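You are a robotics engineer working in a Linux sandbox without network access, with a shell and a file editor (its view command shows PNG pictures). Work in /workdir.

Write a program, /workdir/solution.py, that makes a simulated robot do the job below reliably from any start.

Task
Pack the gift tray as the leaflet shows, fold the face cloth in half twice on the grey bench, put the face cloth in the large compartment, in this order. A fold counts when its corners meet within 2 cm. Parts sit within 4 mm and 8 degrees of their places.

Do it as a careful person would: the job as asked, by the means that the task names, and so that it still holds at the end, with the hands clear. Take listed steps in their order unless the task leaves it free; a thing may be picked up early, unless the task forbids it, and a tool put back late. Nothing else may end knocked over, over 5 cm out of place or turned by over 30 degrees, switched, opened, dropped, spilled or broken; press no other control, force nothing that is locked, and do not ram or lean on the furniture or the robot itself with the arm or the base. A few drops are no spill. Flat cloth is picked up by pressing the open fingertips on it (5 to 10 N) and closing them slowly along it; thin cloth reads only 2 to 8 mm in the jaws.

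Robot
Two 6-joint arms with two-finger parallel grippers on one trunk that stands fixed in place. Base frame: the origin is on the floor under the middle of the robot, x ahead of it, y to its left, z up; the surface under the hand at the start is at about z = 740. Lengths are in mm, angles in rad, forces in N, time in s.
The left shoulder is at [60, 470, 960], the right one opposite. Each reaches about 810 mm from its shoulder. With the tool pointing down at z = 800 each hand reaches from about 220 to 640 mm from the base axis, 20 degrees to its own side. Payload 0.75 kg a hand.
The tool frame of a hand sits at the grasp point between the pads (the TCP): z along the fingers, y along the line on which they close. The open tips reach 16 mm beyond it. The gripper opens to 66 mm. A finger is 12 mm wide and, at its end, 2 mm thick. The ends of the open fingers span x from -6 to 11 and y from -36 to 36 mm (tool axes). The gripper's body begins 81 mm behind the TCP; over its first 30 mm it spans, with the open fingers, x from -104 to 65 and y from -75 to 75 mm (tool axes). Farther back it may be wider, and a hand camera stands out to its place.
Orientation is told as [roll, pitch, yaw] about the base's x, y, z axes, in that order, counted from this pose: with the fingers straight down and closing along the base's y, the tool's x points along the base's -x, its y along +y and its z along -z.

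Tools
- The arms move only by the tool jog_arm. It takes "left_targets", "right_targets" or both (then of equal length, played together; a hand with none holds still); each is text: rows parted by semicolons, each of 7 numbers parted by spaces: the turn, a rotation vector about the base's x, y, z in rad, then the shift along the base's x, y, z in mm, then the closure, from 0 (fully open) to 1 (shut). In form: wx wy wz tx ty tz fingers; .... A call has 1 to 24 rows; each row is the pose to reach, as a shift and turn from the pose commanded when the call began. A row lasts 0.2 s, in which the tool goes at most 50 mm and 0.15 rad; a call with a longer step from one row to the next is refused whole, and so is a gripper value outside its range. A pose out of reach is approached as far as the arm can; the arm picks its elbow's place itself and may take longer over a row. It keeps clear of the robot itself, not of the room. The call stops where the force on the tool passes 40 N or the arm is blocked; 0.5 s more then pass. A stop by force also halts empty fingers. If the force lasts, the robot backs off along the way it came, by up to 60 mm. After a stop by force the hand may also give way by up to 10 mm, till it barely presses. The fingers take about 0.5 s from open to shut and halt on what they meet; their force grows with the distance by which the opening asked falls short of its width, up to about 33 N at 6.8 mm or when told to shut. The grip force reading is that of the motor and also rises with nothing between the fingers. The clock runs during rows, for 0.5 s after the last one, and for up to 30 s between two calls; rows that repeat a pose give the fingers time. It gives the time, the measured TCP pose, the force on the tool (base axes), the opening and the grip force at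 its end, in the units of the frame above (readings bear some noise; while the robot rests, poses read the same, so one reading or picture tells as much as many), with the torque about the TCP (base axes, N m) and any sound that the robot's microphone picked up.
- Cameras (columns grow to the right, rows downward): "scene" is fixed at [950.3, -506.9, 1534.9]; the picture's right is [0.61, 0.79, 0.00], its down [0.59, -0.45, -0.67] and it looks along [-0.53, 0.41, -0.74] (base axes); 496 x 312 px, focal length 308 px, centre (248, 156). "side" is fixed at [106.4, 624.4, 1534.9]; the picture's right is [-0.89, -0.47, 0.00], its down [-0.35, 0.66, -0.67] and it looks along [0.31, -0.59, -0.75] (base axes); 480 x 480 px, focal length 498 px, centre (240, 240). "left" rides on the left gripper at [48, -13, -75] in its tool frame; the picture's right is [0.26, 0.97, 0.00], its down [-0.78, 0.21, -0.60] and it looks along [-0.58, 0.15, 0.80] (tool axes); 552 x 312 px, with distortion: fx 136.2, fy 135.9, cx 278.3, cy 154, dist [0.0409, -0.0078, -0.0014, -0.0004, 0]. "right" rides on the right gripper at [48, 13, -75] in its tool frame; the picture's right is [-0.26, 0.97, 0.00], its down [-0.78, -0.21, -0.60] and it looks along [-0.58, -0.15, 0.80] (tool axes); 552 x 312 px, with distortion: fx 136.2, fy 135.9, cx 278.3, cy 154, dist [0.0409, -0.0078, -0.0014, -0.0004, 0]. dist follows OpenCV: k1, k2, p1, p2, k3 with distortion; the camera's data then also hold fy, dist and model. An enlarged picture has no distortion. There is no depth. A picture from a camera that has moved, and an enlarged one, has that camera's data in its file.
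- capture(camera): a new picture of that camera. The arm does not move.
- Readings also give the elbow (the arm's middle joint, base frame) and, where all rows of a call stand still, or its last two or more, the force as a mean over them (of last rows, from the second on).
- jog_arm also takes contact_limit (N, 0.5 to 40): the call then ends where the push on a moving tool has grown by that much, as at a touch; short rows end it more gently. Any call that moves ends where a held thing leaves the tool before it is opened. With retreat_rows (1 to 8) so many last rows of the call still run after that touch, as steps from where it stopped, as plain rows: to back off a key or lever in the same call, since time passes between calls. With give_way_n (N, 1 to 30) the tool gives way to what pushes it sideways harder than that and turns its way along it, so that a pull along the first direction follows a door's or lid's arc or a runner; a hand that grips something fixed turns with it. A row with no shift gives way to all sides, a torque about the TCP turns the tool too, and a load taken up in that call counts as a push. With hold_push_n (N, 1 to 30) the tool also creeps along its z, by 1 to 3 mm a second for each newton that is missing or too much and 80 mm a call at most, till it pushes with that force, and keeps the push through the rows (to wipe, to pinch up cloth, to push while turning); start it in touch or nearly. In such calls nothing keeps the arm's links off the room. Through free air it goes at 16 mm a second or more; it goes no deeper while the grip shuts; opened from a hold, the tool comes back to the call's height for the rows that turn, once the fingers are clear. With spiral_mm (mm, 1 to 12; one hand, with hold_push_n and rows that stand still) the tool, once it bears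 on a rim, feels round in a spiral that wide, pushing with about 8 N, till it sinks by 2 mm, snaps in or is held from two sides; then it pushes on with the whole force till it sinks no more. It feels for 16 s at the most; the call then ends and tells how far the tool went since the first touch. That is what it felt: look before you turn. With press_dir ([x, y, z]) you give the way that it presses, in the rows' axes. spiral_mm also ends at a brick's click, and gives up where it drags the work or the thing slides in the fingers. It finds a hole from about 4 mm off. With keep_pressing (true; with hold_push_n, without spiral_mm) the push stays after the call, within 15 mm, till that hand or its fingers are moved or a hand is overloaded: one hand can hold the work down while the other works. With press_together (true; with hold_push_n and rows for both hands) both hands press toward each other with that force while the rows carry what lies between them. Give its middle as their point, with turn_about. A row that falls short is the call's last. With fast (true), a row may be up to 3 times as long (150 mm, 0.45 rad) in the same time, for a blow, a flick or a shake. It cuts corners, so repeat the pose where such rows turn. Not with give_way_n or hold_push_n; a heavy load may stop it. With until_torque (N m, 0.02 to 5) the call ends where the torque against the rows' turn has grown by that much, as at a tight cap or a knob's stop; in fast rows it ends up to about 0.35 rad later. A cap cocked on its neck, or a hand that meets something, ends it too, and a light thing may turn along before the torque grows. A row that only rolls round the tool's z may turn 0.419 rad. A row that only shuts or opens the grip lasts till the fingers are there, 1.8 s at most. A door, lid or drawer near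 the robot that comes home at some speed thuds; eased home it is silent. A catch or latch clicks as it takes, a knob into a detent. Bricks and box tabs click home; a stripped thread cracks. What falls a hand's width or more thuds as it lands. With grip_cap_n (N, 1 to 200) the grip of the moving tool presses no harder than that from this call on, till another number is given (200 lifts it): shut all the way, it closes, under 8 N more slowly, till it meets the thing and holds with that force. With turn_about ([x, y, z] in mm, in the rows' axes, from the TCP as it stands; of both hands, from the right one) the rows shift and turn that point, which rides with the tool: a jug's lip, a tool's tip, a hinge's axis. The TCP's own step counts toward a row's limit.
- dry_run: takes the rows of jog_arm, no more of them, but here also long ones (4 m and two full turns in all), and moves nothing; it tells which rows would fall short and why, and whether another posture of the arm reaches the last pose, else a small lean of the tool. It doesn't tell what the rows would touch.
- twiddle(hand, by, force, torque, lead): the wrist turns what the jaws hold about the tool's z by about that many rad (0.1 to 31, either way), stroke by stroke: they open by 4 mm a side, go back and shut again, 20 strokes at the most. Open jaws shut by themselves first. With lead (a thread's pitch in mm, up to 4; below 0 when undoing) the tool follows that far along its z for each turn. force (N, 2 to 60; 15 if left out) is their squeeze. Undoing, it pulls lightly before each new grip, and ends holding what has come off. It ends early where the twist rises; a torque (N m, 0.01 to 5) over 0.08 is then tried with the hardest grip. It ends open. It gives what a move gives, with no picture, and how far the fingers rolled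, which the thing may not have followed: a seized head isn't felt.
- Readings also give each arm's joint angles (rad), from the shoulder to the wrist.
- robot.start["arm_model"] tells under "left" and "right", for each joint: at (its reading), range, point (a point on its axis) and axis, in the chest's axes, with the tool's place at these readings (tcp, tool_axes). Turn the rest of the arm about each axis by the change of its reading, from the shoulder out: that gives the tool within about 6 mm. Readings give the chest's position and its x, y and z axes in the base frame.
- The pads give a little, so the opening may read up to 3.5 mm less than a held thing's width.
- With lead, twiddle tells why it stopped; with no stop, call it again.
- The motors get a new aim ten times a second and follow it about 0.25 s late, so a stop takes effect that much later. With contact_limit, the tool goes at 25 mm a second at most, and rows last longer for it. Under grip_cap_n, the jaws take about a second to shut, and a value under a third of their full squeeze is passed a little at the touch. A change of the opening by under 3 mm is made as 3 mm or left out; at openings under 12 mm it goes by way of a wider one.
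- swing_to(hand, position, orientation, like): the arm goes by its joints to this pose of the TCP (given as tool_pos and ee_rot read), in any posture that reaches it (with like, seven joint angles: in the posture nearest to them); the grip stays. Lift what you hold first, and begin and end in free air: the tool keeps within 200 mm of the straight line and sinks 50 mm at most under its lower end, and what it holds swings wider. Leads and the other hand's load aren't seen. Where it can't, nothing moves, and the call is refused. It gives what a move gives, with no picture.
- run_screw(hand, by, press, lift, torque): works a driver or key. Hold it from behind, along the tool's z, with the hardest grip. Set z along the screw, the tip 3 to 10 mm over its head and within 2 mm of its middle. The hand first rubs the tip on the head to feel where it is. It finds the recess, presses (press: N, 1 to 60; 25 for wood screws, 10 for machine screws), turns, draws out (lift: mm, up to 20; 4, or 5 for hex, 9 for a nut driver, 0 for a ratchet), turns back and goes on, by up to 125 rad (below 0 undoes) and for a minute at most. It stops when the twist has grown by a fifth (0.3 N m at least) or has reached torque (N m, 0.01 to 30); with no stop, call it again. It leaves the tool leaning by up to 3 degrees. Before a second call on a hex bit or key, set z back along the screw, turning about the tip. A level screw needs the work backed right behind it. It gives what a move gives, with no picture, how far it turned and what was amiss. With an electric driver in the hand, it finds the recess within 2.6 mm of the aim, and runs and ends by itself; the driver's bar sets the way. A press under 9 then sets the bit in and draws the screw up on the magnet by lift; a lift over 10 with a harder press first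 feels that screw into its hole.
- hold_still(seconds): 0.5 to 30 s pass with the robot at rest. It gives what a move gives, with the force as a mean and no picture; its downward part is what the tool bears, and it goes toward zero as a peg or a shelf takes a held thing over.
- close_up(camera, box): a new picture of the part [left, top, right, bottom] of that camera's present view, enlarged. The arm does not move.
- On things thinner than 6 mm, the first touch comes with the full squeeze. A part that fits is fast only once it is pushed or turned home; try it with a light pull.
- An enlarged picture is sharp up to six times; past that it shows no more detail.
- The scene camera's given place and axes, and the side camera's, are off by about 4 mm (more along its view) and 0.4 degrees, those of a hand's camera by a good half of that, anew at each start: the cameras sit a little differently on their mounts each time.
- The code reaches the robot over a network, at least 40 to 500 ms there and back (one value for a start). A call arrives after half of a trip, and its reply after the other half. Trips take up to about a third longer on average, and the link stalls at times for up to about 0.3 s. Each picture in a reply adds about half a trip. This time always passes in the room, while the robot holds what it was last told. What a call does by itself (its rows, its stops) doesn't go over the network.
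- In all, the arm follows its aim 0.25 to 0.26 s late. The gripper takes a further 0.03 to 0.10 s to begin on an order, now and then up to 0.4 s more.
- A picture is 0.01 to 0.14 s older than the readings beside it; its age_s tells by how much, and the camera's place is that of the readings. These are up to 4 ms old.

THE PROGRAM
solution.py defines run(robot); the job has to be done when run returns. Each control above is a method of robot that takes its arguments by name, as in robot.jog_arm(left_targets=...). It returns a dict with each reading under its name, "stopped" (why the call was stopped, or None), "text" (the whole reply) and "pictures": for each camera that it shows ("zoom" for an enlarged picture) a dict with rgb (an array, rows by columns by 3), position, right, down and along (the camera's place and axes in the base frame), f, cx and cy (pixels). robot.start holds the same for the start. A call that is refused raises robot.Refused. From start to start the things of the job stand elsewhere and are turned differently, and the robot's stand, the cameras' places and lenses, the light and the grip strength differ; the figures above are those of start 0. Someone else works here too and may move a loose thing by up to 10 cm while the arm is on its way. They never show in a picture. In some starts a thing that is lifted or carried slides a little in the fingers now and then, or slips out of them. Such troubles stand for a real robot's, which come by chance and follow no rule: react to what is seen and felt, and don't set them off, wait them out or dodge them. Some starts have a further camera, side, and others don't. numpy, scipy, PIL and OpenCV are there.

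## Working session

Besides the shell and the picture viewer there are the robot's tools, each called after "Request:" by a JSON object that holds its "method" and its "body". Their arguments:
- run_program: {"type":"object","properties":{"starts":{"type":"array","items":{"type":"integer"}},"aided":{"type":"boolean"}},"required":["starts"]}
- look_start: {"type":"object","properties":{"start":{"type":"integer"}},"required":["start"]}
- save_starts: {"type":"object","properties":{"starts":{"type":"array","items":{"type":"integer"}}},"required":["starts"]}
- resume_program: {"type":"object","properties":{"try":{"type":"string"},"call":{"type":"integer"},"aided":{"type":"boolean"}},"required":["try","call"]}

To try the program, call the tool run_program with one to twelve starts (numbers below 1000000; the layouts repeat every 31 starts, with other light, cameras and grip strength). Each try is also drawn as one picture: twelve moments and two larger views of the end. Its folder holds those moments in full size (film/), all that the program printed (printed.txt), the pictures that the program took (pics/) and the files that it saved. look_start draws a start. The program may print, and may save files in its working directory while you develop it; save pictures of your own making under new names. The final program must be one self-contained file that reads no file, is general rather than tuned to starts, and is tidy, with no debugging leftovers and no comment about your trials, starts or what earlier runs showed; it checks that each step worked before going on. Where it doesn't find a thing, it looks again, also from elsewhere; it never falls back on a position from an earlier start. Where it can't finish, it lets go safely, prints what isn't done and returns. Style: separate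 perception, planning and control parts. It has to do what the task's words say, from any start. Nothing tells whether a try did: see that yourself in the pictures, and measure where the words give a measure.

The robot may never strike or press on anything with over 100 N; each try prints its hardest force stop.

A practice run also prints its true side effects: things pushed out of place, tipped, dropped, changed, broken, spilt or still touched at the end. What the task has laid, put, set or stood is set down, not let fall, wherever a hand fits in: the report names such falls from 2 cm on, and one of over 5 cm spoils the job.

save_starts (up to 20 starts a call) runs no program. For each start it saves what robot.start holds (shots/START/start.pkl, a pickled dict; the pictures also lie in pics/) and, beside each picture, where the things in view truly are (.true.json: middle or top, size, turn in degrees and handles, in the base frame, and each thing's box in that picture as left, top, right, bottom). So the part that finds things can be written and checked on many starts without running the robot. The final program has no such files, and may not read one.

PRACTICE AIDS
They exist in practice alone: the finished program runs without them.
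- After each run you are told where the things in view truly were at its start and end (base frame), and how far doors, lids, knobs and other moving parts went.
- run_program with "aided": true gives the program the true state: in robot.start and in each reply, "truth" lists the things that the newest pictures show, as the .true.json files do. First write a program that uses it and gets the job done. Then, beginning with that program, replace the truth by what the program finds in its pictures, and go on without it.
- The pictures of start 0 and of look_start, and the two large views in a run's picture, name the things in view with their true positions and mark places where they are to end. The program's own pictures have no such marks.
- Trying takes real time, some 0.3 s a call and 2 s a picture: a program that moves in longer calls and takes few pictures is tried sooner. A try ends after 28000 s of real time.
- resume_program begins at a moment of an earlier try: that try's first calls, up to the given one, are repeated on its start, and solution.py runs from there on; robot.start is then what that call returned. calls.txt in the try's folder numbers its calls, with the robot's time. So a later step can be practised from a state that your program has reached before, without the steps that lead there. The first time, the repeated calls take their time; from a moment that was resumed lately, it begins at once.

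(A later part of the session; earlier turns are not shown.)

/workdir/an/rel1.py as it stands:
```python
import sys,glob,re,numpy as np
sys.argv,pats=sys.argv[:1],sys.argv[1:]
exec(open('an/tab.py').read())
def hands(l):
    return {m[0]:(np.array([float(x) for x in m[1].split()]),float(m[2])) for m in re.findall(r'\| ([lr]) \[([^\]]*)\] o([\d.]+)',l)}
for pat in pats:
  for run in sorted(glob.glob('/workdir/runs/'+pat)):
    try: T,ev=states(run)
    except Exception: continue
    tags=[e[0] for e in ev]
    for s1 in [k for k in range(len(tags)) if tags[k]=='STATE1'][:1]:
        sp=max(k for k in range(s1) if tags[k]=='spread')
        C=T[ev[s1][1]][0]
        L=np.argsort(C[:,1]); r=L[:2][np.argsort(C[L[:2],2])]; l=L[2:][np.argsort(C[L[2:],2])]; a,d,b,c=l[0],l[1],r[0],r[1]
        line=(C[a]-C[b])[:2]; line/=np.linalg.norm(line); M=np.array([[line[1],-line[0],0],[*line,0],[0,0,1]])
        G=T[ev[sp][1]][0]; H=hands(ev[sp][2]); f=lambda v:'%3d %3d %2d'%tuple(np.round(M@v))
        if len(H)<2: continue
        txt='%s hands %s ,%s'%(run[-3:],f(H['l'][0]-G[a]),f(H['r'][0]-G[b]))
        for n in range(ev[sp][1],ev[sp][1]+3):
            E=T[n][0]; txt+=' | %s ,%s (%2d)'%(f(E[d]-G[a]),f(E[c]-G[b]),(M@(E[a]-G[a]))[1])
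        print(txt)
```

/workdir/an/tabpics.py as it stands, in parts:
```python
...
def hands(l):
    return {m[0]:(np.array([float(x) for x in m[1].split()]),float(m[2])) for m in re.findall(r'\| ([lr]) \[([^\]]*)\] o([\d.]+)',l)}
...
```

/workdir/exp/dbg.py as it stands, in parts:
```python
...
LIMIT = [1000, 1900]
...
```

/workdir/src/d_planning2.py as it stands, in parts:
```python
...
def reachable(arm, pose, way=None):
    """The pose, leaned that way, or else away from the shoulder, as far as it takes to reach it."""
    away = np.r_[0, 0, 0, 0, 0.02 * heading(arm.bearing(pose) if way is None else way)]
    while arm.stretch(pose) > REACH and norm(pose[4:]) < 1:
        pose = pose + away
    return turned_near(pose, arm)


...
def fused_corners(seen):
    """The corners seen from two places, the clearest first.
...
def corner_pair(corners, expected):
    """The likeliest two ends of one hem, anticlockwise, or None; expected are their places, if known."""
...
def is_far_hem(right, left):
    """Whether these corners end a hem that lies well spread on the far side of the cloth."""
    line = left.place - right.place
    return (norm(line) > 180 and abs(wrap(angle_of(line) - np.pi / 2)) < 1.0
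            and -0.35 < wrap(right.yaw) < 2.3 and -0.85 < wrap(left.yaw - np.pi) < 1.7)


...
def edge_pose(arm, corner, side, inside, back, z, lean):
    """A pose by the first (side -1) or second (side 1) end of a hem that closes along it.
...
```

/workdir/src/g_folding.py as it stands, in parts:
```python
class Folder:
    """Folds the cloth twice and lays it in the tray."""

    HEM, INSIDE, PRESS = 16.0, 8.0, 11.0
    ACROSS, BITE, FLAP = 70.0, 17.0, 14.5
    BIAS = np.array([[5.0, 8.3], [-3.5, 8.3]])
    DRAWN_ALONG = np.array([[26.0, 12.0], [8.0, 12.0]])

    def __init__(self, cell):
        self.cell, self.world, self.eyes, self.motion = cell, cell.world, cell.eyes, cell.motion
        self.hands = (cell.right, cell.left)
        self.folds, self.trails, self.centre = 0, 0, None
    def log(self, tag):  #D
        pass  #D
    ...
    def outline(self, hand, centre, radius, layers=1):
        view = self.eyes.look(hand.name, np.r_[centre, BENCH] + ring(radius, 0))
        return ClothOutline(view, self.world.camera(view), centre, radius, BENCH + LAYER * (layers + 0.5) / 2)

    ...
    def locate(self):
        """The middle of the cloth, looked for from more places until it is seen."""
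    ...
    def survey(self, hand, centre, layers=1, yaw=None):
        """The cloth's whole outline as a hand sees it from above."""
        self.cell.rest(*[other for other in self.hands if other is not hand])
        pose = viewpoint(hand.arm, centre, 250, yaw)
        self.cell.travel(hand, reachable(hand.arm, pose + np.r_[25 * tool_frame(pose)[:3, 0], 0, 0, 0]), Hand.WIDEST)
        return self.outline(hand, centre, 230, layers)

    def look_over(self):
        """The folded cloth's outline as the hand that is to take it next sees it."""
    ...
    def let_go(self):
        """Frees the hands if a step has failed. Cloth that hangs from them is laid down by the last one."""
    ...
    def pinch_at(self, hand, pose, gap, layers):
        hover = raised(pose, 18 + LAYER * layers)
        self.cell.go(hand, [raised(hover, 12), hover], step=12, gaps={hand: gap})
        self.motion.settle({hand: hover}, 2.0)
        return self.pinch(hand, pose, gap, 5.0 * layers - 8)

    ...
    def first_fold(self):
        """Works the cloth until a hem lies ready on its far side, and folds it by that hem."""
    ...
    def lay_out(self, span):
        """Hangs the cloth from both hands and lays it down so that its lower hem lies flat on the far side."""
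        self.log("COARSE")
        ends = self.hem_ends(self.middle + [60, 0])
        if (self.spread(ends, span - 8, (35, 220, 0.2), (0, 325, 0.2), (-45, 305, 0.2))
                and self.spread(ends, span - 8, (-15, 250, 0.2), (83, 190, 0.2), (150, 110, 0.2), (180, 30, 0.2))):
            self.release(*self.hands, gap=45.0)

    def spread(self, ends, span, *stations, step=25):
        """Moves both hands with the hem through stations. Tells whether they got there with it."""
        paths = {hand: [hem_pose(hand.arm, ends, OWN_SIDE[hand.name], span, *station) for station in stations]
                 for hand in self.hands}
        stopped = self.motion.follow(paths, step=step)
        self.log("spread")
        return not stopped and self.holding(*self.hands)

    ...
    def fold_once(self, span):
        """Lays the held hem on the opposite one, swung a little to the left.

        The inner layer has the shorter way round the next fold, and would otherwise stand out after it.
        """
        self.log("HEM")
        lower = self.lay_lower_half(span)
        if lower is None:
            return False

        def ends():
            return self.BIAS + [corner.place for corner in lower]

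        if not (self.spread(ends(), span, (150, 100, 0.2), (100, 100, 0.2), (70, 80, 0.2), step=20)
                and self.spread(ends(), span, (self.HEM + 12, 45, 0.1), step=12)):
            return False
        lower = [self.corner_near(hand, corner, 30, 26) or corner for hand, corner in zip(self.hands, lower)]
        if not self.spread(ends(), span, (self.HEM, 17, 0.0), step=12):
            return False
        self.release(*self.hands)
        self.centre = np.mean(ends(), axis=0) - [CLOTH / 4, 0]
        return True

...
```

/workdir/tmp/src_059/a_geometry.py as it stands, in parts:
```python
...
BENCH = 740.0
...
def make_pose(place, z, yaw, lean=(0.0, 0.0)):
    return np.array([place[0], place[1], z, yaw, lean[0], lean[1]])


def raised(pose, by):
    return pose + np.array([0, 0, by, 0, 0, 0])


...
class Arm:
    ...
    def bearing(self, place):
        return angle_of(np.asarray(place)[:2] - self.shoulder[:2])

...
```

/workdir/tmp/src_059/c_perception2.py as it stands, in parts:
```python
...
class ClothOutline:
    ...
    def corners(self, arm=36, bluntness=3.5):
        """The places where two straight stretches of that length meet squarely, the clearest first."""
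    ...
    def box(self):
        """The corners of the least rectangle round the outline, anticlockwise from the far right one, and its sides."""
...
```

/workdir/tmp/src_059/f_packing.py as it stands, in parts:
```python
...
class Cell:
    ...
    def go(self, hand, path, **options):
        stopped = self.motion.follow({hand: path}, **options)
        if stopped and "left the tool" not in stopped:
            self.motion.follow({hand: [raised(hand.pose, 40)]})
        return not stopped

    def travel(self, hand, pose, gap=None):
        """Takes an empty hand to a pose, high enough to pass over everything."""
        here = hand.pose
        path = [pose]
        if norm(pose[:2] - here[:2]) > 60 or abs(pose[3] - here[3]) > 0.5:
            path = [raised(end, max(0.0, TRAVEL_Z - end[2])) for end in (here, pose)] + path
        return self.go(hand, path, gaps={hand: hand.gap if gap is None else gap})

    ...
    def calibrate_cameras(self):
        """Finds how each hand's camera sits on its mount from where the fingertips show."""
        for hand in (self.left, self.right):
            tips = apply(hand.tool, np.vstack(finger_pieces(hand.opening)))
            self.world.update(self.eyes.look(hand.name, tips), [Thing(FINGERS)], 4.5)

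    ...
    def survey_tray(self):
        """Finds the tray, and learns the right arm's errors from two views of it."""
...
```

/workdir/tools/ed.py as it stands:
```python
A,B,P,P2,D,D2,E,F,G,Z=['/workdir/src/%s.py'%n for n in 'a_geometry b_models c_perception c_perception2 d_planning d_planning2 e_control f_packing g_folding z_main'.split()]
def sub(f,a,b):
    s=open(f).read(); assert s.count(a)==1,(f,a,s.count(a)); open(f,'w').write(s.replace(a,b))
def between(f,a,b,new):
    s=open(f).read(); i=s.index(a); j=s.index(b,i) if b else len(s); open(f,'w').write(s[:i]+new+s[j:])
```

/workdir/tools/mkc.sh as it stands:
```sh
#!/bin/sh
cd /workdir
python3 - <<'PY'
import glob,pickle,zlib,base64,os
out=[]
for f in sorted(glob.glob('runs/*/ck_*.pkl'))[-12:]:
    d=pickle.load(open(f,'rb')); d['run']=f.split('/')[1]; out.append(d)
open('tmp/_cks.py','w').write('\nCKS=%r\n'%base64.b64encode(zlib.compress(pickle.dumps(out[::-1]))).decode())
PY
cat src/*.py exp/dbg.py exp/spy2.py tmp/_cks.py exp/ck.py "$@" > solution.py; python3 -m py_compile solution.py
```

View /workdir/tmp/m.png

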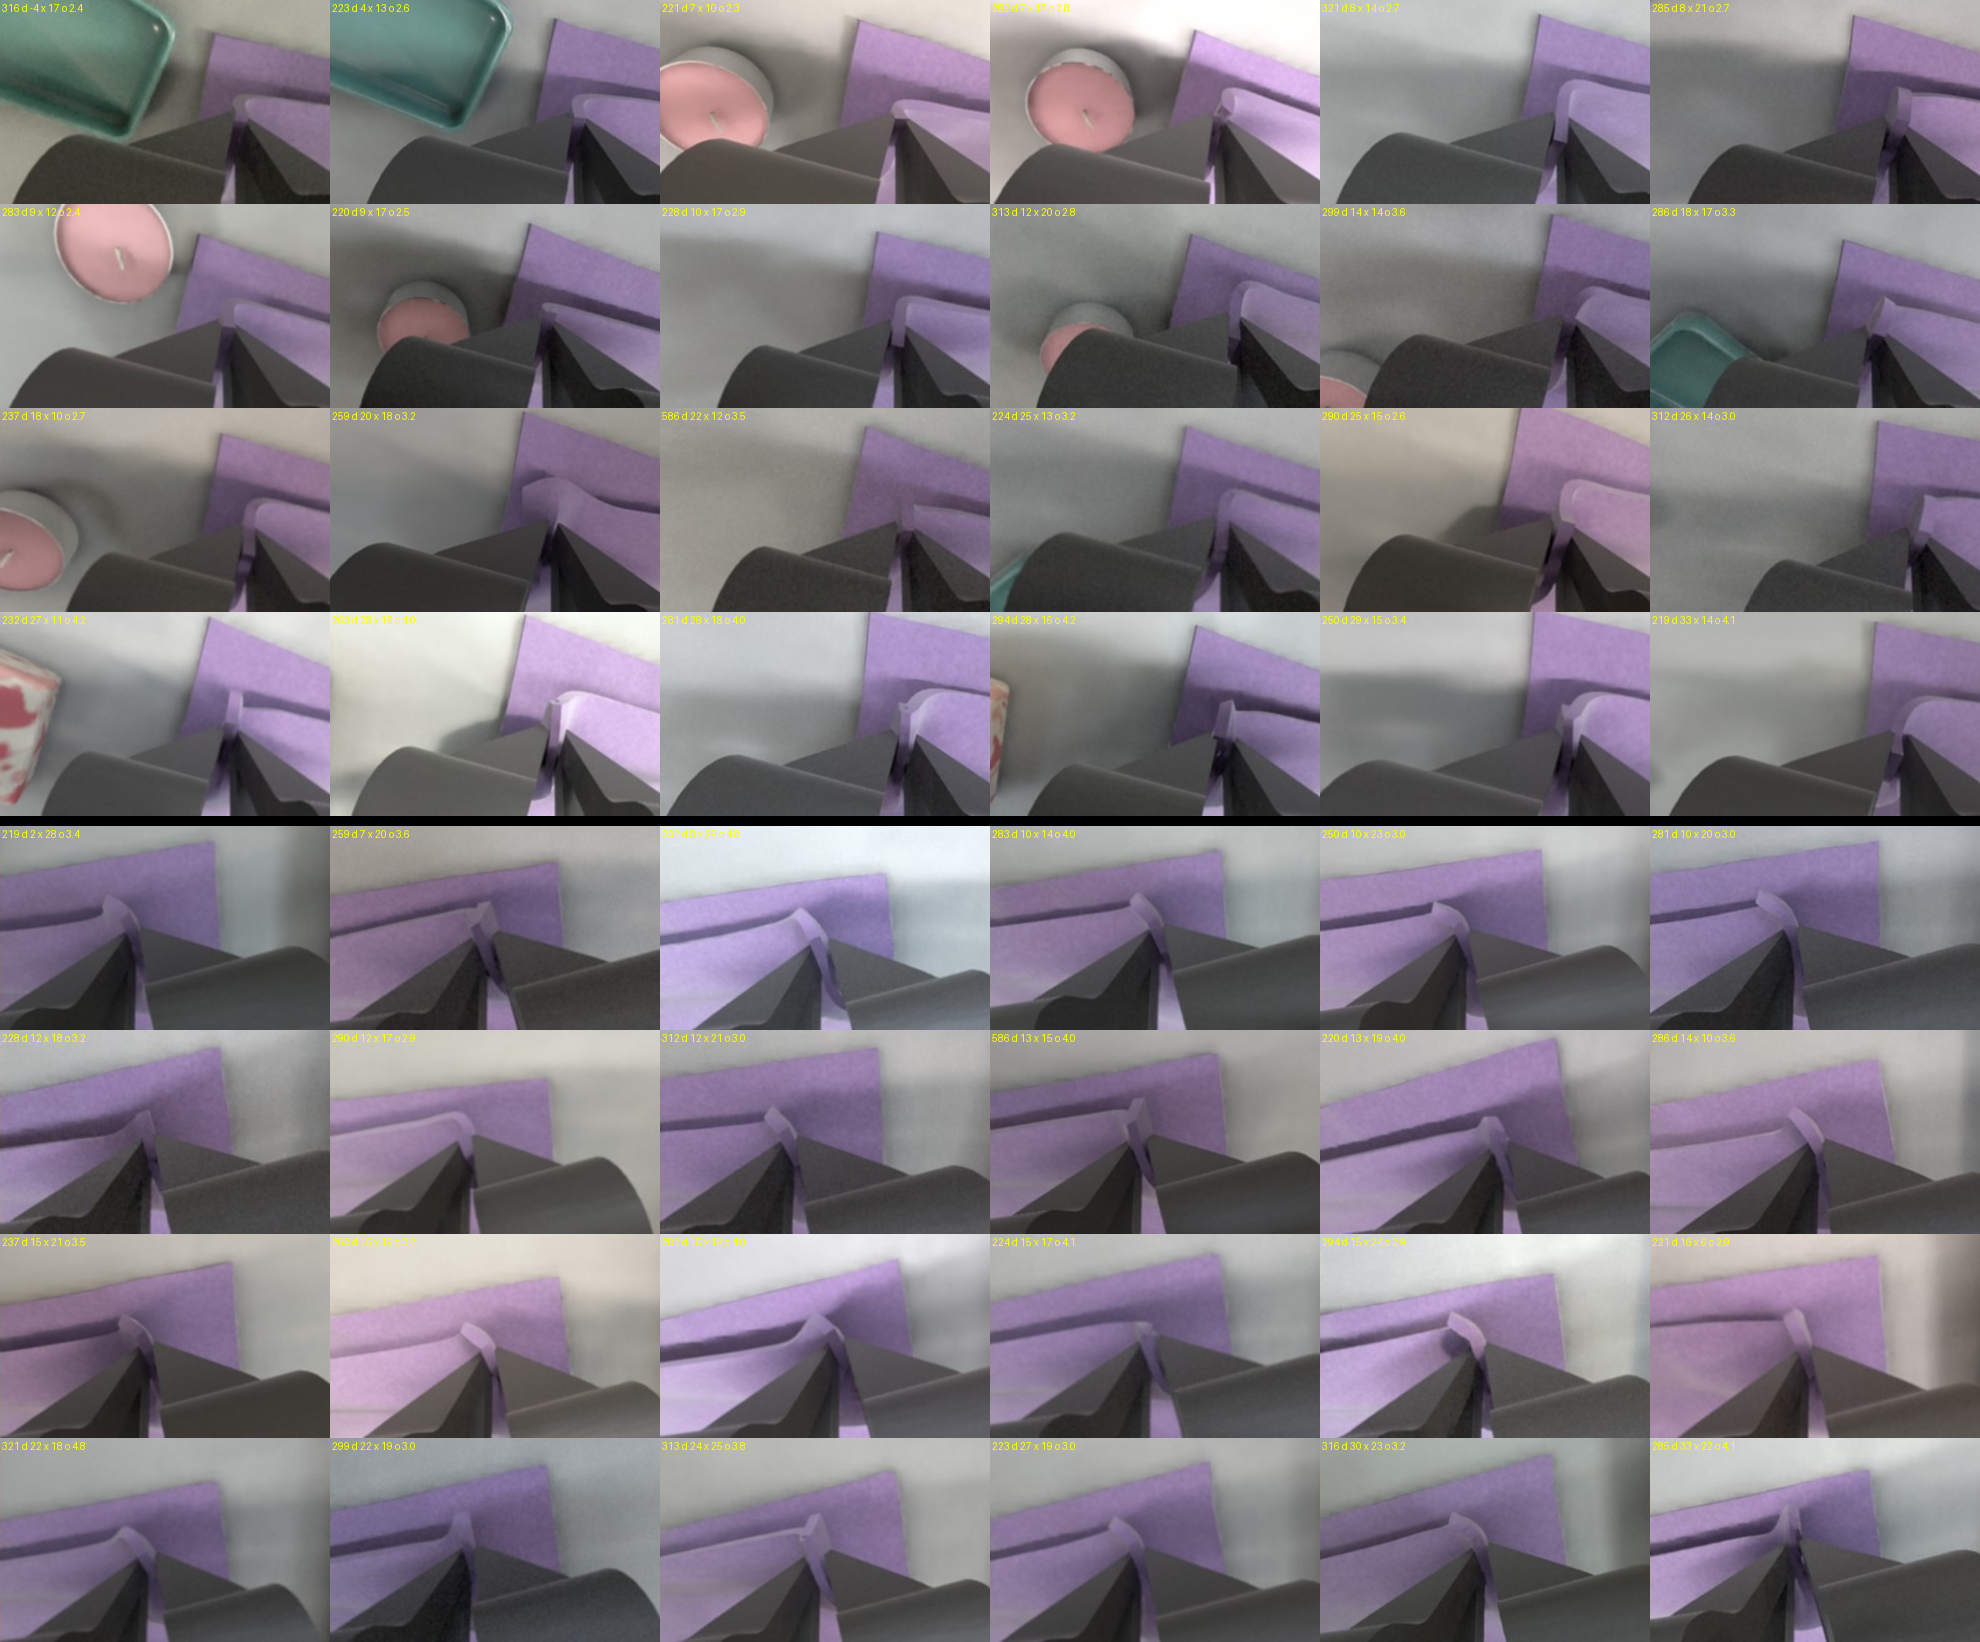

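```bash
cd /workdir; PYTHONPATH=tools python3 - <<'E'
from ed import *
sub(G,"if not self.spread(ends(), span, (self.HEM, 17, 0.0), step=12):","if not self.spread(ends(), span - self.SLACK, (self.HEM, 17, 0.0), step=12):")
sub(G,"HEM, INSIDE, PRESS = 16.0, 8.0, 11.0","HEM, INSIDE, SLACK, PRESS = 16.0, 8.0, 11.0, 11.0")
E
cat > exp/g6.py <<'E'
LIMIT[:]=[300,800]
def reopen(f,outline,gap):
    cell=f.cell; corners,_=outline.box(); right,left=f.hands
    for hand,corner,side in ((right,corners[0],-1),(left,corners[1],1)):
        pose=edge_pose(hand.arm,corner,side,38,30,BENCH,0.0)
        cell.travel(hand,raised(pose,70),gap)
        if f.pinch_at(hand,pose,gap,2) is None: return False
        if hand is right:
            yaw = min(np.pi, right.arm.bearing(right.pose) + 2.15)
            cell.go(right,[raised(right.pose,10),reachable(right.arm, make_pose(right.pose, BENCH + 24, yaw, (0, 0.5)))])
    f.log('TOP'); f.lay_out(180); return True
@staged
def run(cell,stage):
    f=Folder(cell); L,R=cell.left,cell.right
    try:
        cell.calibrate_cameras(); cell.survey_tray(); f.first_fold(); f.let_go(); f.folds=1
        o=f.look_over(); f.log('STATE1'); f.folds=0
        gap=(20.0,25.0)[int(cell.motion.robot.start['left_wrist_force'][0]*10)%2]; print('GAP',gap)
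        reopen(f,o,gap); f.let_go()
        centre=f.locate(); corners = fused_corners([f.survey(hand, centre).corners() for hand in f.hands[::-1]]); pair=corner_pair(corners,None)
        print('READY',pair is not None and is_far_hem(*pair)); f.log('pair')
        print('ALL DONE')
    except Trouble as t: print('TROUBLE',t)
    f.log('END')
E
tools/mkc.sh exp/g6.py
```

```text
(no output)
```

Request:
{"method": "run_program", "body": {"starts": [343,344,345,347,348,356,361,374,375,376,379,1039], "aided": true}}

```text
start 343: the program ran to its end; ended at 180 s after 105 calls; force stops 0; side effects: none; picture: runs/066_start343/film.png
truly, at the start (base frame, mm): soap dish middle [332.0, 244.0, 749.0], turned 38.0 degrees; slatted rack middle [315.0, 426.0, 751.0], turned 102.0 degrees; guest soap middle [497.0, 172.0, 751.0], turned -167.0 degrees; tea light middle [480.0, 304.0, 752.0], turned 33.0 degrees; tea light middle [517.0, 377.0, 752.0], turned 45.0 degrees; face cloth middle [439.0, -68.0, 761.0], its own corners [[454.0, 7.0, 746.0], [382.0, -65.0, 743.0], [433.0, -209.0, 743.0], [532.0, -2.0, 744.0]], 34% lying open; grey bench top [632.0, -52.0, 740.0], turned -90.0 degrees; large compartment top [477.0, -352.0, 744.0], turned -90.0 degrees; gift tray middle [427.0, -352.0, 754.0], turned -90.0 degrees
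truly, at the end (base frame, mm): soap dish middle [332.0, 244.0, 749.0], turned 38.0 degrees; slatted rack middle [315.0, 426.0, 751.0], turned 102.0 degrees; guest soap middle [497.0, 172.0, 751.0], turned -167.0 degrees; tea light middle [480.0, 304.0, 752.0], turned 33.0 degrees; tea light middle [517.0, 377.0, 752.0], turned 45.0 degrees; face cloth middle [343.0, -43.0, 746.0], its own corners [[413.0, 92.0, 744.0], [405.0, -187.0, 743.0], [413.0, -172.0, 751.0], [401.0, 100.0, 753.0]], 52% lying open; grey bench top [632.0, -52.0, 740.0], turned -90.0 degrees; large compartment top [477.0, -352.0, 744.0], turned -90.0 degrees; gift tray middle [427.0, -352.0, 754.0], turned -90.0 degrees

start 344: the program ran to its end; ended at 155 s after 103 calls; force stops 0; side effects: none; picture: runs/066_start344/film.png
truly, at the start (base frame, mm): soap dish middle [610.0, 412.0, 749.0], turned 108.0 degrees; slatted rack middle [307.0, 568.0, 751.0], turned 120.0 degrees; guest soap middle [357.0, 379.0, 751.0], turned 60.0 degrees; tea light middle [526.0, 274.0, 752.0], turned 15.0 degrees; tea light middle [358.0, 228.0, 752.0], turned -143.0 degrees; face cloth middle [471.0, 20.0, 760.0], its own corners [[496.0, 93.0, 747.0], [416.0, 32.0, 743.0], [442.0, -121.0, 743.0], [564.0, 77.0, 745.0]], 34% lying open; grey bench top [632.0, 48.0, 740.0], turned -90.0 degrees; large compartment top [477.0, -252.0, 744.0], turned -90.0 degrees; gift tray middle [427.0, -252.0, 754.0], turned -90.0 degrees
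truly, at the end (base frame, mm): soap dish middle [610.0, 412.0, 749.0], turned 108.0 degrees; slatted rack middle [307.0, 568.0, 751.0], turned 120.0 degrees; guest soap middle [357.0, 379.0, 751.0], turned 60.0 degrees; tea light middle [526.0, 274.0, 752.0], turned 15.0 degrees; tea light middle [358.0, 228.0, 752.0], turned -143.0 degrees; face cloth middle [365.0, 58.0, 747.0], its own corners [[409.0, 203.0, 743.0], [442.0, -71.0, 743.0], [455.0, -66.0, 752.0], [411.0, 204.0, 755.0]], 51% lying open; grey bench top [632.0, 48.0, 740.0], turned -90.0 degrees; large compartment top [477.0, -252.0, 744.0], turned -90.0 degrees; gift tray middle [427.0, -252.0, 754.0], turned -90.0 degrees

start 345: the program ran to its end; ended at 220 s after 120 calls; force stops 0; side effects: none; picture: runs/066_start345/film.png
truly, at the start (base frame, mm): soap dish middle [391.0, 277.0, 749.0], turned -69.0 degrees; slatted rack middle [366.0, 428.0, 751.0], turned 73.0 degrees; guest soap middle [474.0, 166.0, 751.0], turned -1.0 degrees; tea light middle [379.0, 128.0, 752.0], turned -151.0 degrees; tea light middle [475.0, 435.0, 752.0], turned -123.0 degrees; face cloth middle [416.0, -56.0, 762.0], its own corners [[454.0, 12.0, 744.0], [368.0, -36.0, 743.0], [374.0, -193.0, 743.0], [519.0, -22.0, 744.0]], 33% lying open; grey bench top [632.0, -52.0, 740.0], turned -90.0 degrees; large compartment top [477.0, -352.0, 744.0], turned -90.0 degrees; gift tray middle [427.0, -352.0, 754.0], turned -90.0 degrees
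truly, at the end (base frame, mm): soap dish middle [391.0, 277.0, 749.0], turned -69.0 degrees; slatted rack middle [366.0, 428.0, 751.0], turned 73.0 degrees; guest soap middle [474.0, 166.0, 751.0], turned -1.0 degrees; tea light middle [379.0, 128.0, 752.0], turned -151.0 degrees; tea light middle [475.0, 435.0, 752.0], turned -123.0 degrees; face cloth middle [341.0, -47.0, 746.0], its own corners [[408.0, 94.0, 744.0], [408.0, -184.0, 743.0], [409.0, -180.0, 751.0], [402.0, 91.0, 757.0]], 50% lying open; grey bench top [632.0, -52.0, 740.0], turned -90.0 degrees; large compartment top [477.0, -352.0, 744.0], turned -90.0 degrees; gift tray middle [427.0, -352.0, 754.0], turned -90.0 degrees

start 347: the program ran to its end; ended at 167 s after 112 calls; force stops 0; side effects: none; picture: runs/066_start347/film.png
truly, at the start (base frame, mm): soap dish middle [443.0, 152.0, 749.0], turned -110.0 degrees; slatted rack middle [340.0, 263.0, 751.0], turned -92.0 degrees; guest soap middle [519.0, 275.0, 751.0], turned -11.0 degrees; tea light middle [498.0, 359.0, 752.0], turned 132.0 degrees; tea light middle [503.0, 432.0, 752.0], turned 67.0 degrees; face cloth middle [460.0, -46.0, 762.0], its own corners [[503.0, 3.0, 743.0], [407.0, -23.0, 743.0], [407.0, -186.0, 743.0], [539.0, -3.0, 743.0]], 33% lying open; grey bench top [682.0, -52.0, 740.0], turned -90.0 degrees; large compartment top [527.0, -352.0, 744.0], turned -90.0 degrees
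truly, at the end (base frame, mm): soap dish middle [445.0, 179.0, 749.0], turned -106.0 degrees; slatted rack middle [340.0, 263.0, 751.0], turned -92.0 degrees; guest soap middle [519.0, 275.0, 751.0], turned -11.0 degrees; tea light middle [498.0, 359.0, 752.0], turned 132.0 degrees; tea light middle [503.0, 432.0, 752.0], turned 67.0 degrees; face cloth middle [406.0, -39.0, 746.0], its own corners [[463.0, 102.0, 744.0], [475.0, -175.0, 743.0], [487.0, -169.0, 753.0], [458.0, 103.0, 757.0]], 52% lying open; grey bench top [682.0, -52.0, 740.0], turned -90.0 degrees; large compartment top [527.0, -352.0, 744.0], turned -90.0 degrees; gift tray middle [477.0, -352.0, 754.0], turned -90.0 degrees

start 348: the program ran to its end; ended at 173 s after 102 calls; force stops 0; side effects: none; picture: runs/066_start348/film.png
truly, at the start (base frame, mm): soap dish middle [301.0, 182.0, 749.0], turned -129.0 degrees; slatted rack middle [510.0, 252.0, 751.0], turned -116.0 degrees; guest soap middle [309.0, 349.0, 751.0], turned 35.0 degrees; tea light middle [376.0, 482.0, 752.0], turned 18.0 degrees; tea light middle [411.0, 281.0, 752.0], turned -50.0 degrees; face cloth middle [445.0, 32.0, 761.0], its own corners [[448.0, 115.0, 746.0], [391.0, 28.0, 743.0], [464.0, -109.0, 743.0], [519.0, 110.0, 745.0]], 34% lying open; grey bench top [632.0, -2.0, 740.0], turned -90.0 degrees; large compartment top [477.0, -302.0, 744.0], turned -90.0 degrees; gift tray middle [427.0, -302.0, 754.0], turned -90.0 degrees
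truly, at the end (base frame, mm): soap dish middle [301.0, 183.0, 749.0], turned -130.0 degrees; slatted rack middle [510.0, 252.0, 751.0], turned -116.0 degrees; guest soap middle [309.0, 349.0, 751.0], turned 35.0 degrees; tea light middle [376.0, 482.0, 752.0], turned 18.0 degrees; tea light middle [411.0, 281.0, 752.0], turned -50.0 degrees; face cloth middle [384.0, 19.0, 745.0], its own corners [[502.0, 159.0, 744.0], [504.0, -119.0, 743.0], [344.0, -119.0, 749.0], [351.0, 157.0, 750.0]], 77% lying open; grey bench top [632.0, -2.0, 740.0], turned -90.0 degrees; large compartment top [477.0, -302.0, 744.0], turned -90.0 degrees; gift tray middle [427.0, -302.0, 754.0], turned -90.0 degrees

start 356: the program ran to its end; ended at 203 s after 98 calls; force stops 0; side effects: none; picture: runs/066_start356/film.png
truly, at the start (base frame, mm): soap dish middle [567.0, 146.0, 749.0], turned -96.0 degrees; slatted rack middle [327.0, 319.0, 751.0], turned -70.0 degrees; guest soap middle [325.0, 197.0, 751.0], turned -11.0 degrees; tea light middle [464.0, 209.0, 752.0], turned 17.0 degrees; tea light middle [520.0, 443.0, 752.0], turned 109.0 degrees; face cloth middle [430.0, -28.0, 762.0], its own corners [[435.0, 53.0, 749.0], [376.0, -32.0, 743.0], [452.0, -169.0, 743.0], [499.0, 48.0, 745.0]], 33% lying open; grey bench top [632.0, -52.0, 740.0], turned -90.0 degrees; large compartment top [477.0, -352.0, 744.0], turned -90.0 degrees; gift tray middle [427.0, -352.0, 754.0], turned -90.0 degrees
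truly, at the end (base frame, mm): soap dish middle [567.0, 146.0, 749.0], turned -96.0 degrees; slatted rack middle [327.0, 319.0, 751.0], turned -70.0 degrees; guest soap middle [325.0, 197.0, 751.0], turned -11.0 degrees; tea light middle [464.0, 209.0, 752.0], turned 17.0 degrees; tea light middle [520.0, 443.0, 752.0], turned 109.0 degrees; face cloth middle [328.0, 12.0, 746.0], its own corners [[426.0, 162.0, 744.0], [447.0, -114.0, 743.0], [331.0, -129.0, 750.0], [309.0, 141.0, 751.0]], 70% lying open; grey bench top [632.0, -52.0, 740.0], turned -90.0 degrees; large compartment top [477.0, -352.0, 744.0], turned -90.0 degrees; gift tray middle [427.0, -352.0, 754.0], turned -90.0 degrees

start 361: the program ran to its end; ended at 201 s after 101 calls; force stops 0; side effects: none; picture: runs/066_start361/film.png
truly, at the start (base frame, mm): soap dish middle [435.0, 368.0, 749.0], turned -65.0 degrees; slatted rack middle [316.0, 386.0, 751.0], turned 32.0 degrees; guest soap middle [438.0, 120.0, 751.0], turned -105.0 degrees; tea light middle [308.0, 168.0, 752.0], turned 154.0 degrees; tea light middle [447.0, 236.0, 752.0], turned 174.0 degrees; face cloth middle [401.0, -76.0, 761.0], its own corners [[419.0, -2.0, 747.0], [347.0, -74.0, 743.0], [394.0, -218.0, 743.0], [488.0, -11.0, 745.0]], 33% lying open; grey bench top [632.0, -102.0, 740.0], turned -90.0 degrees; large compartment top [477.0, -402.0, 744.0], turned -90.0 degrees
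truly, at the end (base frame, mm): soap dish middle [435.0, 368.0, 749.0], turned -65.0 degrees; slatted rack middle [316.0, 386.0, 751.0], turned 32.0 degrees; guest soap middle [438.0, 120.0, 751.0], turned -105.0 degrees; tea light middle [308.0, 168.0, 752.0], turned 154.0 degrees; tea light middle [447.0, 236.0, 752.0], turned 174.0 degrees; face cloth middle [341.0, -56.0, 747.0], its own corners [[405.0, 80.0, 743.0], [405.0, -192.0, 743.0], [412.0, -185.0, 752.0], [406.0, 82.0, 758.0]], 50% lying open; grey bench top [632.0, -102.0, 740.0], turned -90.0 degrees; large compartment top [477.0, -402.0, 744.0], turned -90.0 degrees; gift tray middle [427.0, -402.0, 754.0], turned -90.0 degrees

start 374: the program ran to its end; ended at 187 s after 102 calls; force stops 0; side effects: none; picture: runs/066_start374/film.png
truly, at the start (base frame, mm): soap dish middle [332.0, 244.0, 749.0], turned 38.0 degrees; slatted rack middle [315.0, 426.0, 751.0], turned 102.0 degrees; guest soap middle [497.0, 172.0, 751.0], turned -167.0 degrees; tea light middle [480.0, 304.0, 752.0], turned 33.0 degrees; tea light middle [517.0, 377.0, 752.0], turned 45.0 degrees; face cloth middle [439.0, -68.0, 761.0], its own corners [[454.0, 7.0, 746.0], [382.0, -65.0, 743.0], [433.0, -209.0, 743.0], [532.0, -2.0, 744.0]], 34% lying open; grey bench top [632.0, -52.0, 740.0], turned -90.0 degrees; large compartment top [477.0, -352.0, 744.0], turned -90.0 degrees; gift tray middle [427.0, -352.0, 754.0], turned -90.0 degrees
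truly, at the end (base frame, mm): soap dish middle [332.0, 244.0, 749.0], turned 38.0 degrees; slatted rack middle [315.0, 426.0, 751.0], turned 102.0 degrees; guest soap middle [497.0, 172.0, 751.0], turned -167.0 degrees; tea light middle [480.0, 304.0, 752.0], turned 33.0 degrees; tea light middle [517.0, 377.0, 752.0], turned 45.0 degrees; face cloth middle [339.0, -52.0, 746.0], its own corners [[403.0, 85.0, 744.0], [404.0, -192.0, 743.0], [416.0, -179.0, 752.0], [395.0, 93.0, 753.0]], 53% lying open; grey bench top [632.0, -52.0, 740.0], turned -90.0 degrees; large compartment top [477.0, -352.0, 744.0], turned -90.0 degrees; gift tray middle [427.0, -352.0, 754.0], turned -90.0 degrees

start 375: the program ran to its end; ended at 247 s after 128 calls; force stops 0; side effects: none; picture: runs/066_start375/film.png
truly, at the start (base frame, mm): soap dish middle [609.0, 413.0, 749.0], turned 108.0 degrees; slatted rack middle [307.0, 568.0, 751.0], turned 120.0 degrees; guest soap middle [356.0, 379.0, 751.0], turned 60.0 degrees; tea light middle [525.0, 274.0, 752.0], turned 15.0 degrees; tea light middle [358.0, 228.0, 752.0], turned -143.0 degrees; face cloth middle [471.0, 20.0, 760.0], its own corners [[496.0, 93.0, 747.0], [416.0, 32.0, 743.0], [442.0, -121.0, 743.0], [564.0, 78.0, 745.0]], 34% lying open; grey bench top [632.0, 48.0, 740.0], turned -90.0 degrees; large compartment top [477.0, -252.0, 744.0], turned -90.0 degrees; gift tray middle [427.0, -252.0, 754.0], turned -90.0 degrees
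truly, at the end (base frame, mm): soap dish middle [609.0, 413.0, 749.0], turned 108.0 degrees; slatted rack middle [307.0, 568.0, 751.0], turned 120.0 degrees; guest soap middle [356.0, 379.0, 751.0], turned 60.0 degrees; tea light middle [525.0, 274.0, 752.0], turned 15.0 degrees; tea light middle [358.0, 228.0, 752.0], turned -143.0 degrees; face cloth middle [497.0, 35.0, 757.0], its own corners [[504.0, 16.0, 743.0], [577.0, -19.0, 743.0], [594.0, -18.0, 744.0], [529.0, 60.0, 742.0]], 26% lying open; grey bench top [632.0, 48.0, 740.0], turned -90.0 degrees; large compartment top [477.0, -252.0, 744.0], turned -90.0 degrees; gift tray middle [427.0, -252.0, 754.0], turned -90.0 degrees; gift leaflet middle [838.0, -62.0, 873.0], turned -86.0 degrees

start 376: the program ran to its end; ended at 241 s after 121 calls; force stops 0; side effects: none; picture: runs/066_start376/film.png
truly, at the start (base frame, mm): soap dish middle [391.0, 277.0, 749.0], turned -69.0 degrees; slatted rack middle [366.0, 428.0, 751.0], turned 73.0 degrees; guest soap middle [474.0, 166.0, 751.0], turned -1.0 degrees; tea light middle [379.0, 128.0, 752.0], turned -151.0 degrees; tea light middle [475.0, 435.0, 752.0], turned -123.0 degrees; face cloth middle [416.0, -56.0, 762.0], its own corners [[454.0, 12.0, 744.0], [368.0, -36.0, 743.0], [374.0, -193.0, 743.0], [519.0, -22.0, 744.0]], 33% lying open; grey bench top [632.0, -52.0, 740.0], turned -90.0 degrees; large compartment top [477.0, -352.0, 744.0], turned -90.0 degrees; gift tray middle [427.0, -352.0, 754.0], turned -90.0 degrees
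truly, at the end (base frame, mm): soap dish middle [391.0, 277.0, 749.0], turned -69.0 degrees; slatted rack middle [366.0, 428.0, 751.0], turned 73.0 degrees; guest soap middle [474.0, 166.0, 751.0], turned -1.0 degrees; tea light middle [379.0, 128.0, 752.0], turned -151.0 degrees; tea light middle [475.0, 435.0, 752.0], turned -123.0 degrees; face cloth middle [429.0, -5.0, 753.0], its own corners [[285.0, 31.0, 744.0], [428.0, -51.0, 743.0], [609.0, -7.0, 743.0], [417.0, 59.0, 743.0]], 45% lying open; grey bench top [632.0, -52.0, 740.0], turned -90.0 degrees; large compartment top [477.0, -352.0, 744.0], turned -90.0 degrees; gift leaflet middle [737.0, 68.0, 873.0], turned -73.0 degrees; gift tray middle [427.0, -352.0, 754.0], turned -90.0 degrees

start 379: the program ran to its end; ended at 202 s after 100 calls; force stops 0; side effects: none; picture: runs/066_start379/film.png
truly, at the start (base frame, mm): soap dish middle [301.0, 182.0, 749.0], turned -129.0 degrees; slatted rack middle [510.0, 252.0, 751.0], turned -116.0 degrees; guest soap middle [309.0, 349.0, 751.0], turned 35.0 degrees; tea light middle [376.0, 482.0, 752.0], turned 18.0 degrees; tea light middle [411.0, 281.0, 752.0], turned -50.0 degrees; face cloth middle [445.0, 32.0, 761.0], its own corners [[448.0, 115.0, 746.0], [391.0, 28.0, 743.0], [464.0, -109.0, 743.0], [519.0, 110.0, 745.0]], 34% lying open; grey bench top [632.0, -2.0, 740.0], turned -90.0 degrees; large compartment top [477.0, -302.0, 744.0], turned -90.0 degrees; gift tray middle [427.0, -302.0, 754.0], turned -90.0 degrees; gift leaflet middle [763.0, 128.0, 873.0], turned -100.0 degrees
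truly, at the end (base frame, mm): soap dish middle [301.0, 182.0, 749.0], turned -129.0 degrees; slatted rack middle [510.0, 252.0, 751.0], turned -116.0 degrees; guest soap middle [309.0, 349.0, 751.0], turned 35.0 degrees; tea light middle [376.0, 482.0, 752.0], turned 18.0 degrees; tea light middle [411.0, 281.0, 752.0], turned -50.0 degrees; face cloth middle [342.0, 0.0, 747.0], its own corners [[420.0, 128.0, 744.0], [397.0, -139.0, 743.0], [406.0, -129.0, 749.0], [411.0, 136.0, 752.0]], 50% lying open; grey bench top [632.0, -2.0, 740.0], turned -90.0 degrees; large compartment top [477.0, -302.0, 744.0], turned -90.0 degrees; gift tray middle [427.0, -302.0, 754.0], turned -90.0 degrees

start 1039: the program ran to its end; ended at 307 s after 181 calls; force stops 0; side effects: face cloth is still touched; picture: runs/066_start1039/film.png
truly, at the start (base frame, mm): soap dish middle [515.0, 110.0, 749.0], turned -140.0 degrees; slatted rack middle [444.0, 419.0, 751.0], turned -107.0 degrees; guest soap middle [424.0, 260.0, 751.0], turned -41.0 degrees; tea light middle [318.0, 69.0, 752.0], turned -60.0 degrees; tea light middle [341.0, 145.0, 752.0], turned 164.0 degrees; face cloth middle [519.0, -56.0, 761.0], its own corners [[530.0, 21.0, 747.0], [461.0, -53.0, 743.0], [518.0, -198.0, 743.0], [595.0, 16.0, 744.0]], 35% lying open; grey bench top [632.0, -52.0, 740.0], turned -90.0 degrees; large compartment top [477.0, -352.0, 744.0], turned -90.0 degrees; gift tray middle [427.0, -352.0, 754.0], turned -90.0 degrees; gift leaflet middle [776.0, -162.0, 873.0], turned -109.0 degrees
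truly, at the end (base frame, mm): soap dish middle [509.0, 124.0, 749.0], turned -140.0 degrees; slatted rack middle [444.0, 419.0, 751.0], turned -107.0 degrees; guest soap middle [424.0, 260.0, 751.0], turned -41.0 degrees; tea light middle [381.0, 99.0, 752.0], turned -25.0 degrees; tea light middle [349.0, 146.0, 752.0], turned 170.0 degrees; face cloth middle [334.0, -22.0, 750.0], its own corners [[378.0, 61.0, 769.0], [420.0, -90.0, 749.0], [230.0, -175.0, 743.0], [447.0, -27.0, 758.0]], 46% lying open; grey bench top [632.0, -52.0, 740.0], turned -90.0 degrees; large compartment top [477.0, -352.0, 744.0], turned -90.0 degrees; gift tray middle [427.0, -352.0, 754.0], turned -90.0 degrees; gift leaflet middle [776.0, -162.0, 873.0], turned -109.0 degrees
```

```bash
cd /workdir; python3 an/rel1.py '066*'; python3 an/tabs.py '066*'; ls; ls tries 2>/dev/null | tail -15
```

```text
343 hands -24 -18 12 ,-15  32 10 | -16 -12 19 ,  1  31 21 ( 0) | -15   2 16 ,  1  18 16 ( 0) | -12  10  8 ,  3  17 13 ( 0)
344 hands -20 -12 13 ,-12  26 12 | -15  -8 30 ,  0  24 24 ( 0) |   2   1 12 , 13   8 17 ( 0) |   2   1 12 , 13   6 13 ( 0)
345 hands -15 -16 13 ,-11  21 14 | -11 -12 24 , -3  27 21 ( 0) |  -6  -5 16 ,-11  14 25 ( 0) |  -5  -3 12 ,  0   4 11 ( 0)
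347 hands -21   1 13 ,-11  31 13 | -12   2 26 ,  2  19 26 ( 0) |  -6   2 13 , 10   6 11 ( 0) |  -6   2 13 , 10   6 11 ( 0)
348 hands -20 -11 12 , -9  25 12 | -11  -2 27 ,  1  23 19 ( 0) |  -1   1 12 ,  2  10 17 ( 0) |  -1   1 12 ,  8   8 11 ( 0)
356 hands -23 -17 12 ,-15  26 12 |  -6  -8 25 ,  2  24 19 ( 0) |  -2   9 21 ,  8  15 11 ( 3) |   1  13  9 ,  8  15 11 ( 3)
361 hands -20  -6  6 ,-14  26 12 |  -7  -2 22 , -1  22 20 ( 0) |   2   1 10 ,  0  11 20 ( 0) |   2   1 10 ,  4   7  9 ( 0)
374 hands -23 -16 12 ,-14  32 13 | -12  -9 33 ,  0  31 21 ( 0) | -10   5 23 ,  0  16 21 ( 0) |  -9  11  9 , 10  14  8 ( 0)
375 hands -18 -23 13 ,-11  38 13 |  -2 -21 20 ,  2  35 20 ( 0) |  -4  -6 19 ,  8  23 16 (-1) |  -1   6  7 , 14  17  8 (-1)
376 hands -17 -28 12 , -9  33 14 |  -7 -24 17 , -3  40 24 ( 0) |  -4 -10 19 , -1  34 30 ( 0) |  -4  -5  5 , -1   6 14 ( 0)
379 hands -25 -15 12 , -9  24 11 | -20  -6 24 , -1  21 16 ( 0) | -17   1 22 , -3  12 16 ( 0) | -15   7 12 ,  2   9  6 ( 0)
run 066_start343 off [-5 12] tl [8 4 9] tr [14 -4 12] ol  3.7 orr  2.9 span 228.0 hang  8.4 laid  8.6 hland [-20   7] cland [-8  9] dz -1.0 cspan 234.4
run 066_start344 off [8 4] tl [-2  3 19] tr [ 9 -2 12] ol  3.0 orr  3.6 span 237.2 hang -1.4 laid 15.3 hland [-16   7] cland [-8  8] dz  6.0 cspan 243.2
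run 066_start345 off [-3  0] tl [ 1  4 10] tr [ 6  9 10] ol  3.6 orr  3.1 span 237.3 hang -4.0 laid -8.0 hland [-13   3] cland [-7  7] dz  4.0 cspan 235.0
run 066_start347 off [3 4] tl [ 5  2 16] tr [ 12 -15  15] ol  2.6 orr  3.3 span 244.3 hang  1.3 laid  4.8 hland [-16  16] cland [-5 10] dz  1.0 cspan 257.2
run 066_start348 off [3 5] tl [ 4  6 16] tr [ 9 -3  9] ol  4.2 orr  3.0 span 239.6 hang -14.2 laid -10.6 hland [-15   7] cland [-5 11] dz  9.0 cspan 251.0
run 066_start356 off [ 3 12] tl [14 11 16] tr [13 -2  8] ol  4.2 orr  2.9 span 232.6 hang 15.0 laid 16.3 hland [-19   4] cland [-2  8] dz  6.0 cspan 243.0
run 066_start361 off [2 4] tl [13  5 20] tr [10 -3 10] ol  4.0 orr  3.2 span 244.7 hang -11.0 laid -10.2 hland [-17  10] cland [-4 10] dz  7.0 cspan 252.0
run 066_start374 off [ 1 13] tl [ 8  5 25] tr [12 -3 10] ol  3.1 orr  2.8 span 226.6 hang -1.1 laid  3.9 hland [-18   8] cland [-6 11] dz 13.0 cspan 235.3
run 066_start375 off [ 6 12] tl [11  1 12] tr [10 -4  8] ol  3.8 orr  4.0 span 216.3 hang -8.4 laid 15.4 hland [-15   8] cland [0 7] dz  1.0 cspan 220.9
run 066_start376 off [-3  1] tl [7 4 6] tr [ 2  9 11] ol  2.5 orr  4.5 span 214.6 hang 14.2 laid 20.2 hland [-13   3] cland [-5  8] dz -5.0 cspan 210.3
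run 066_start379 off [-6  8] tl [ 3  6 12] tr [ 7 -5  7] ol  4.0 orr  4.0 span 234.6 hang -0.6 laid  0.0 hland [-17   5] cland [-11   7] dz  9.0 cspan 246.0
__pycache__
an
exp
pics
runs
shots
solution.py
src
start0
tmp
tools
```

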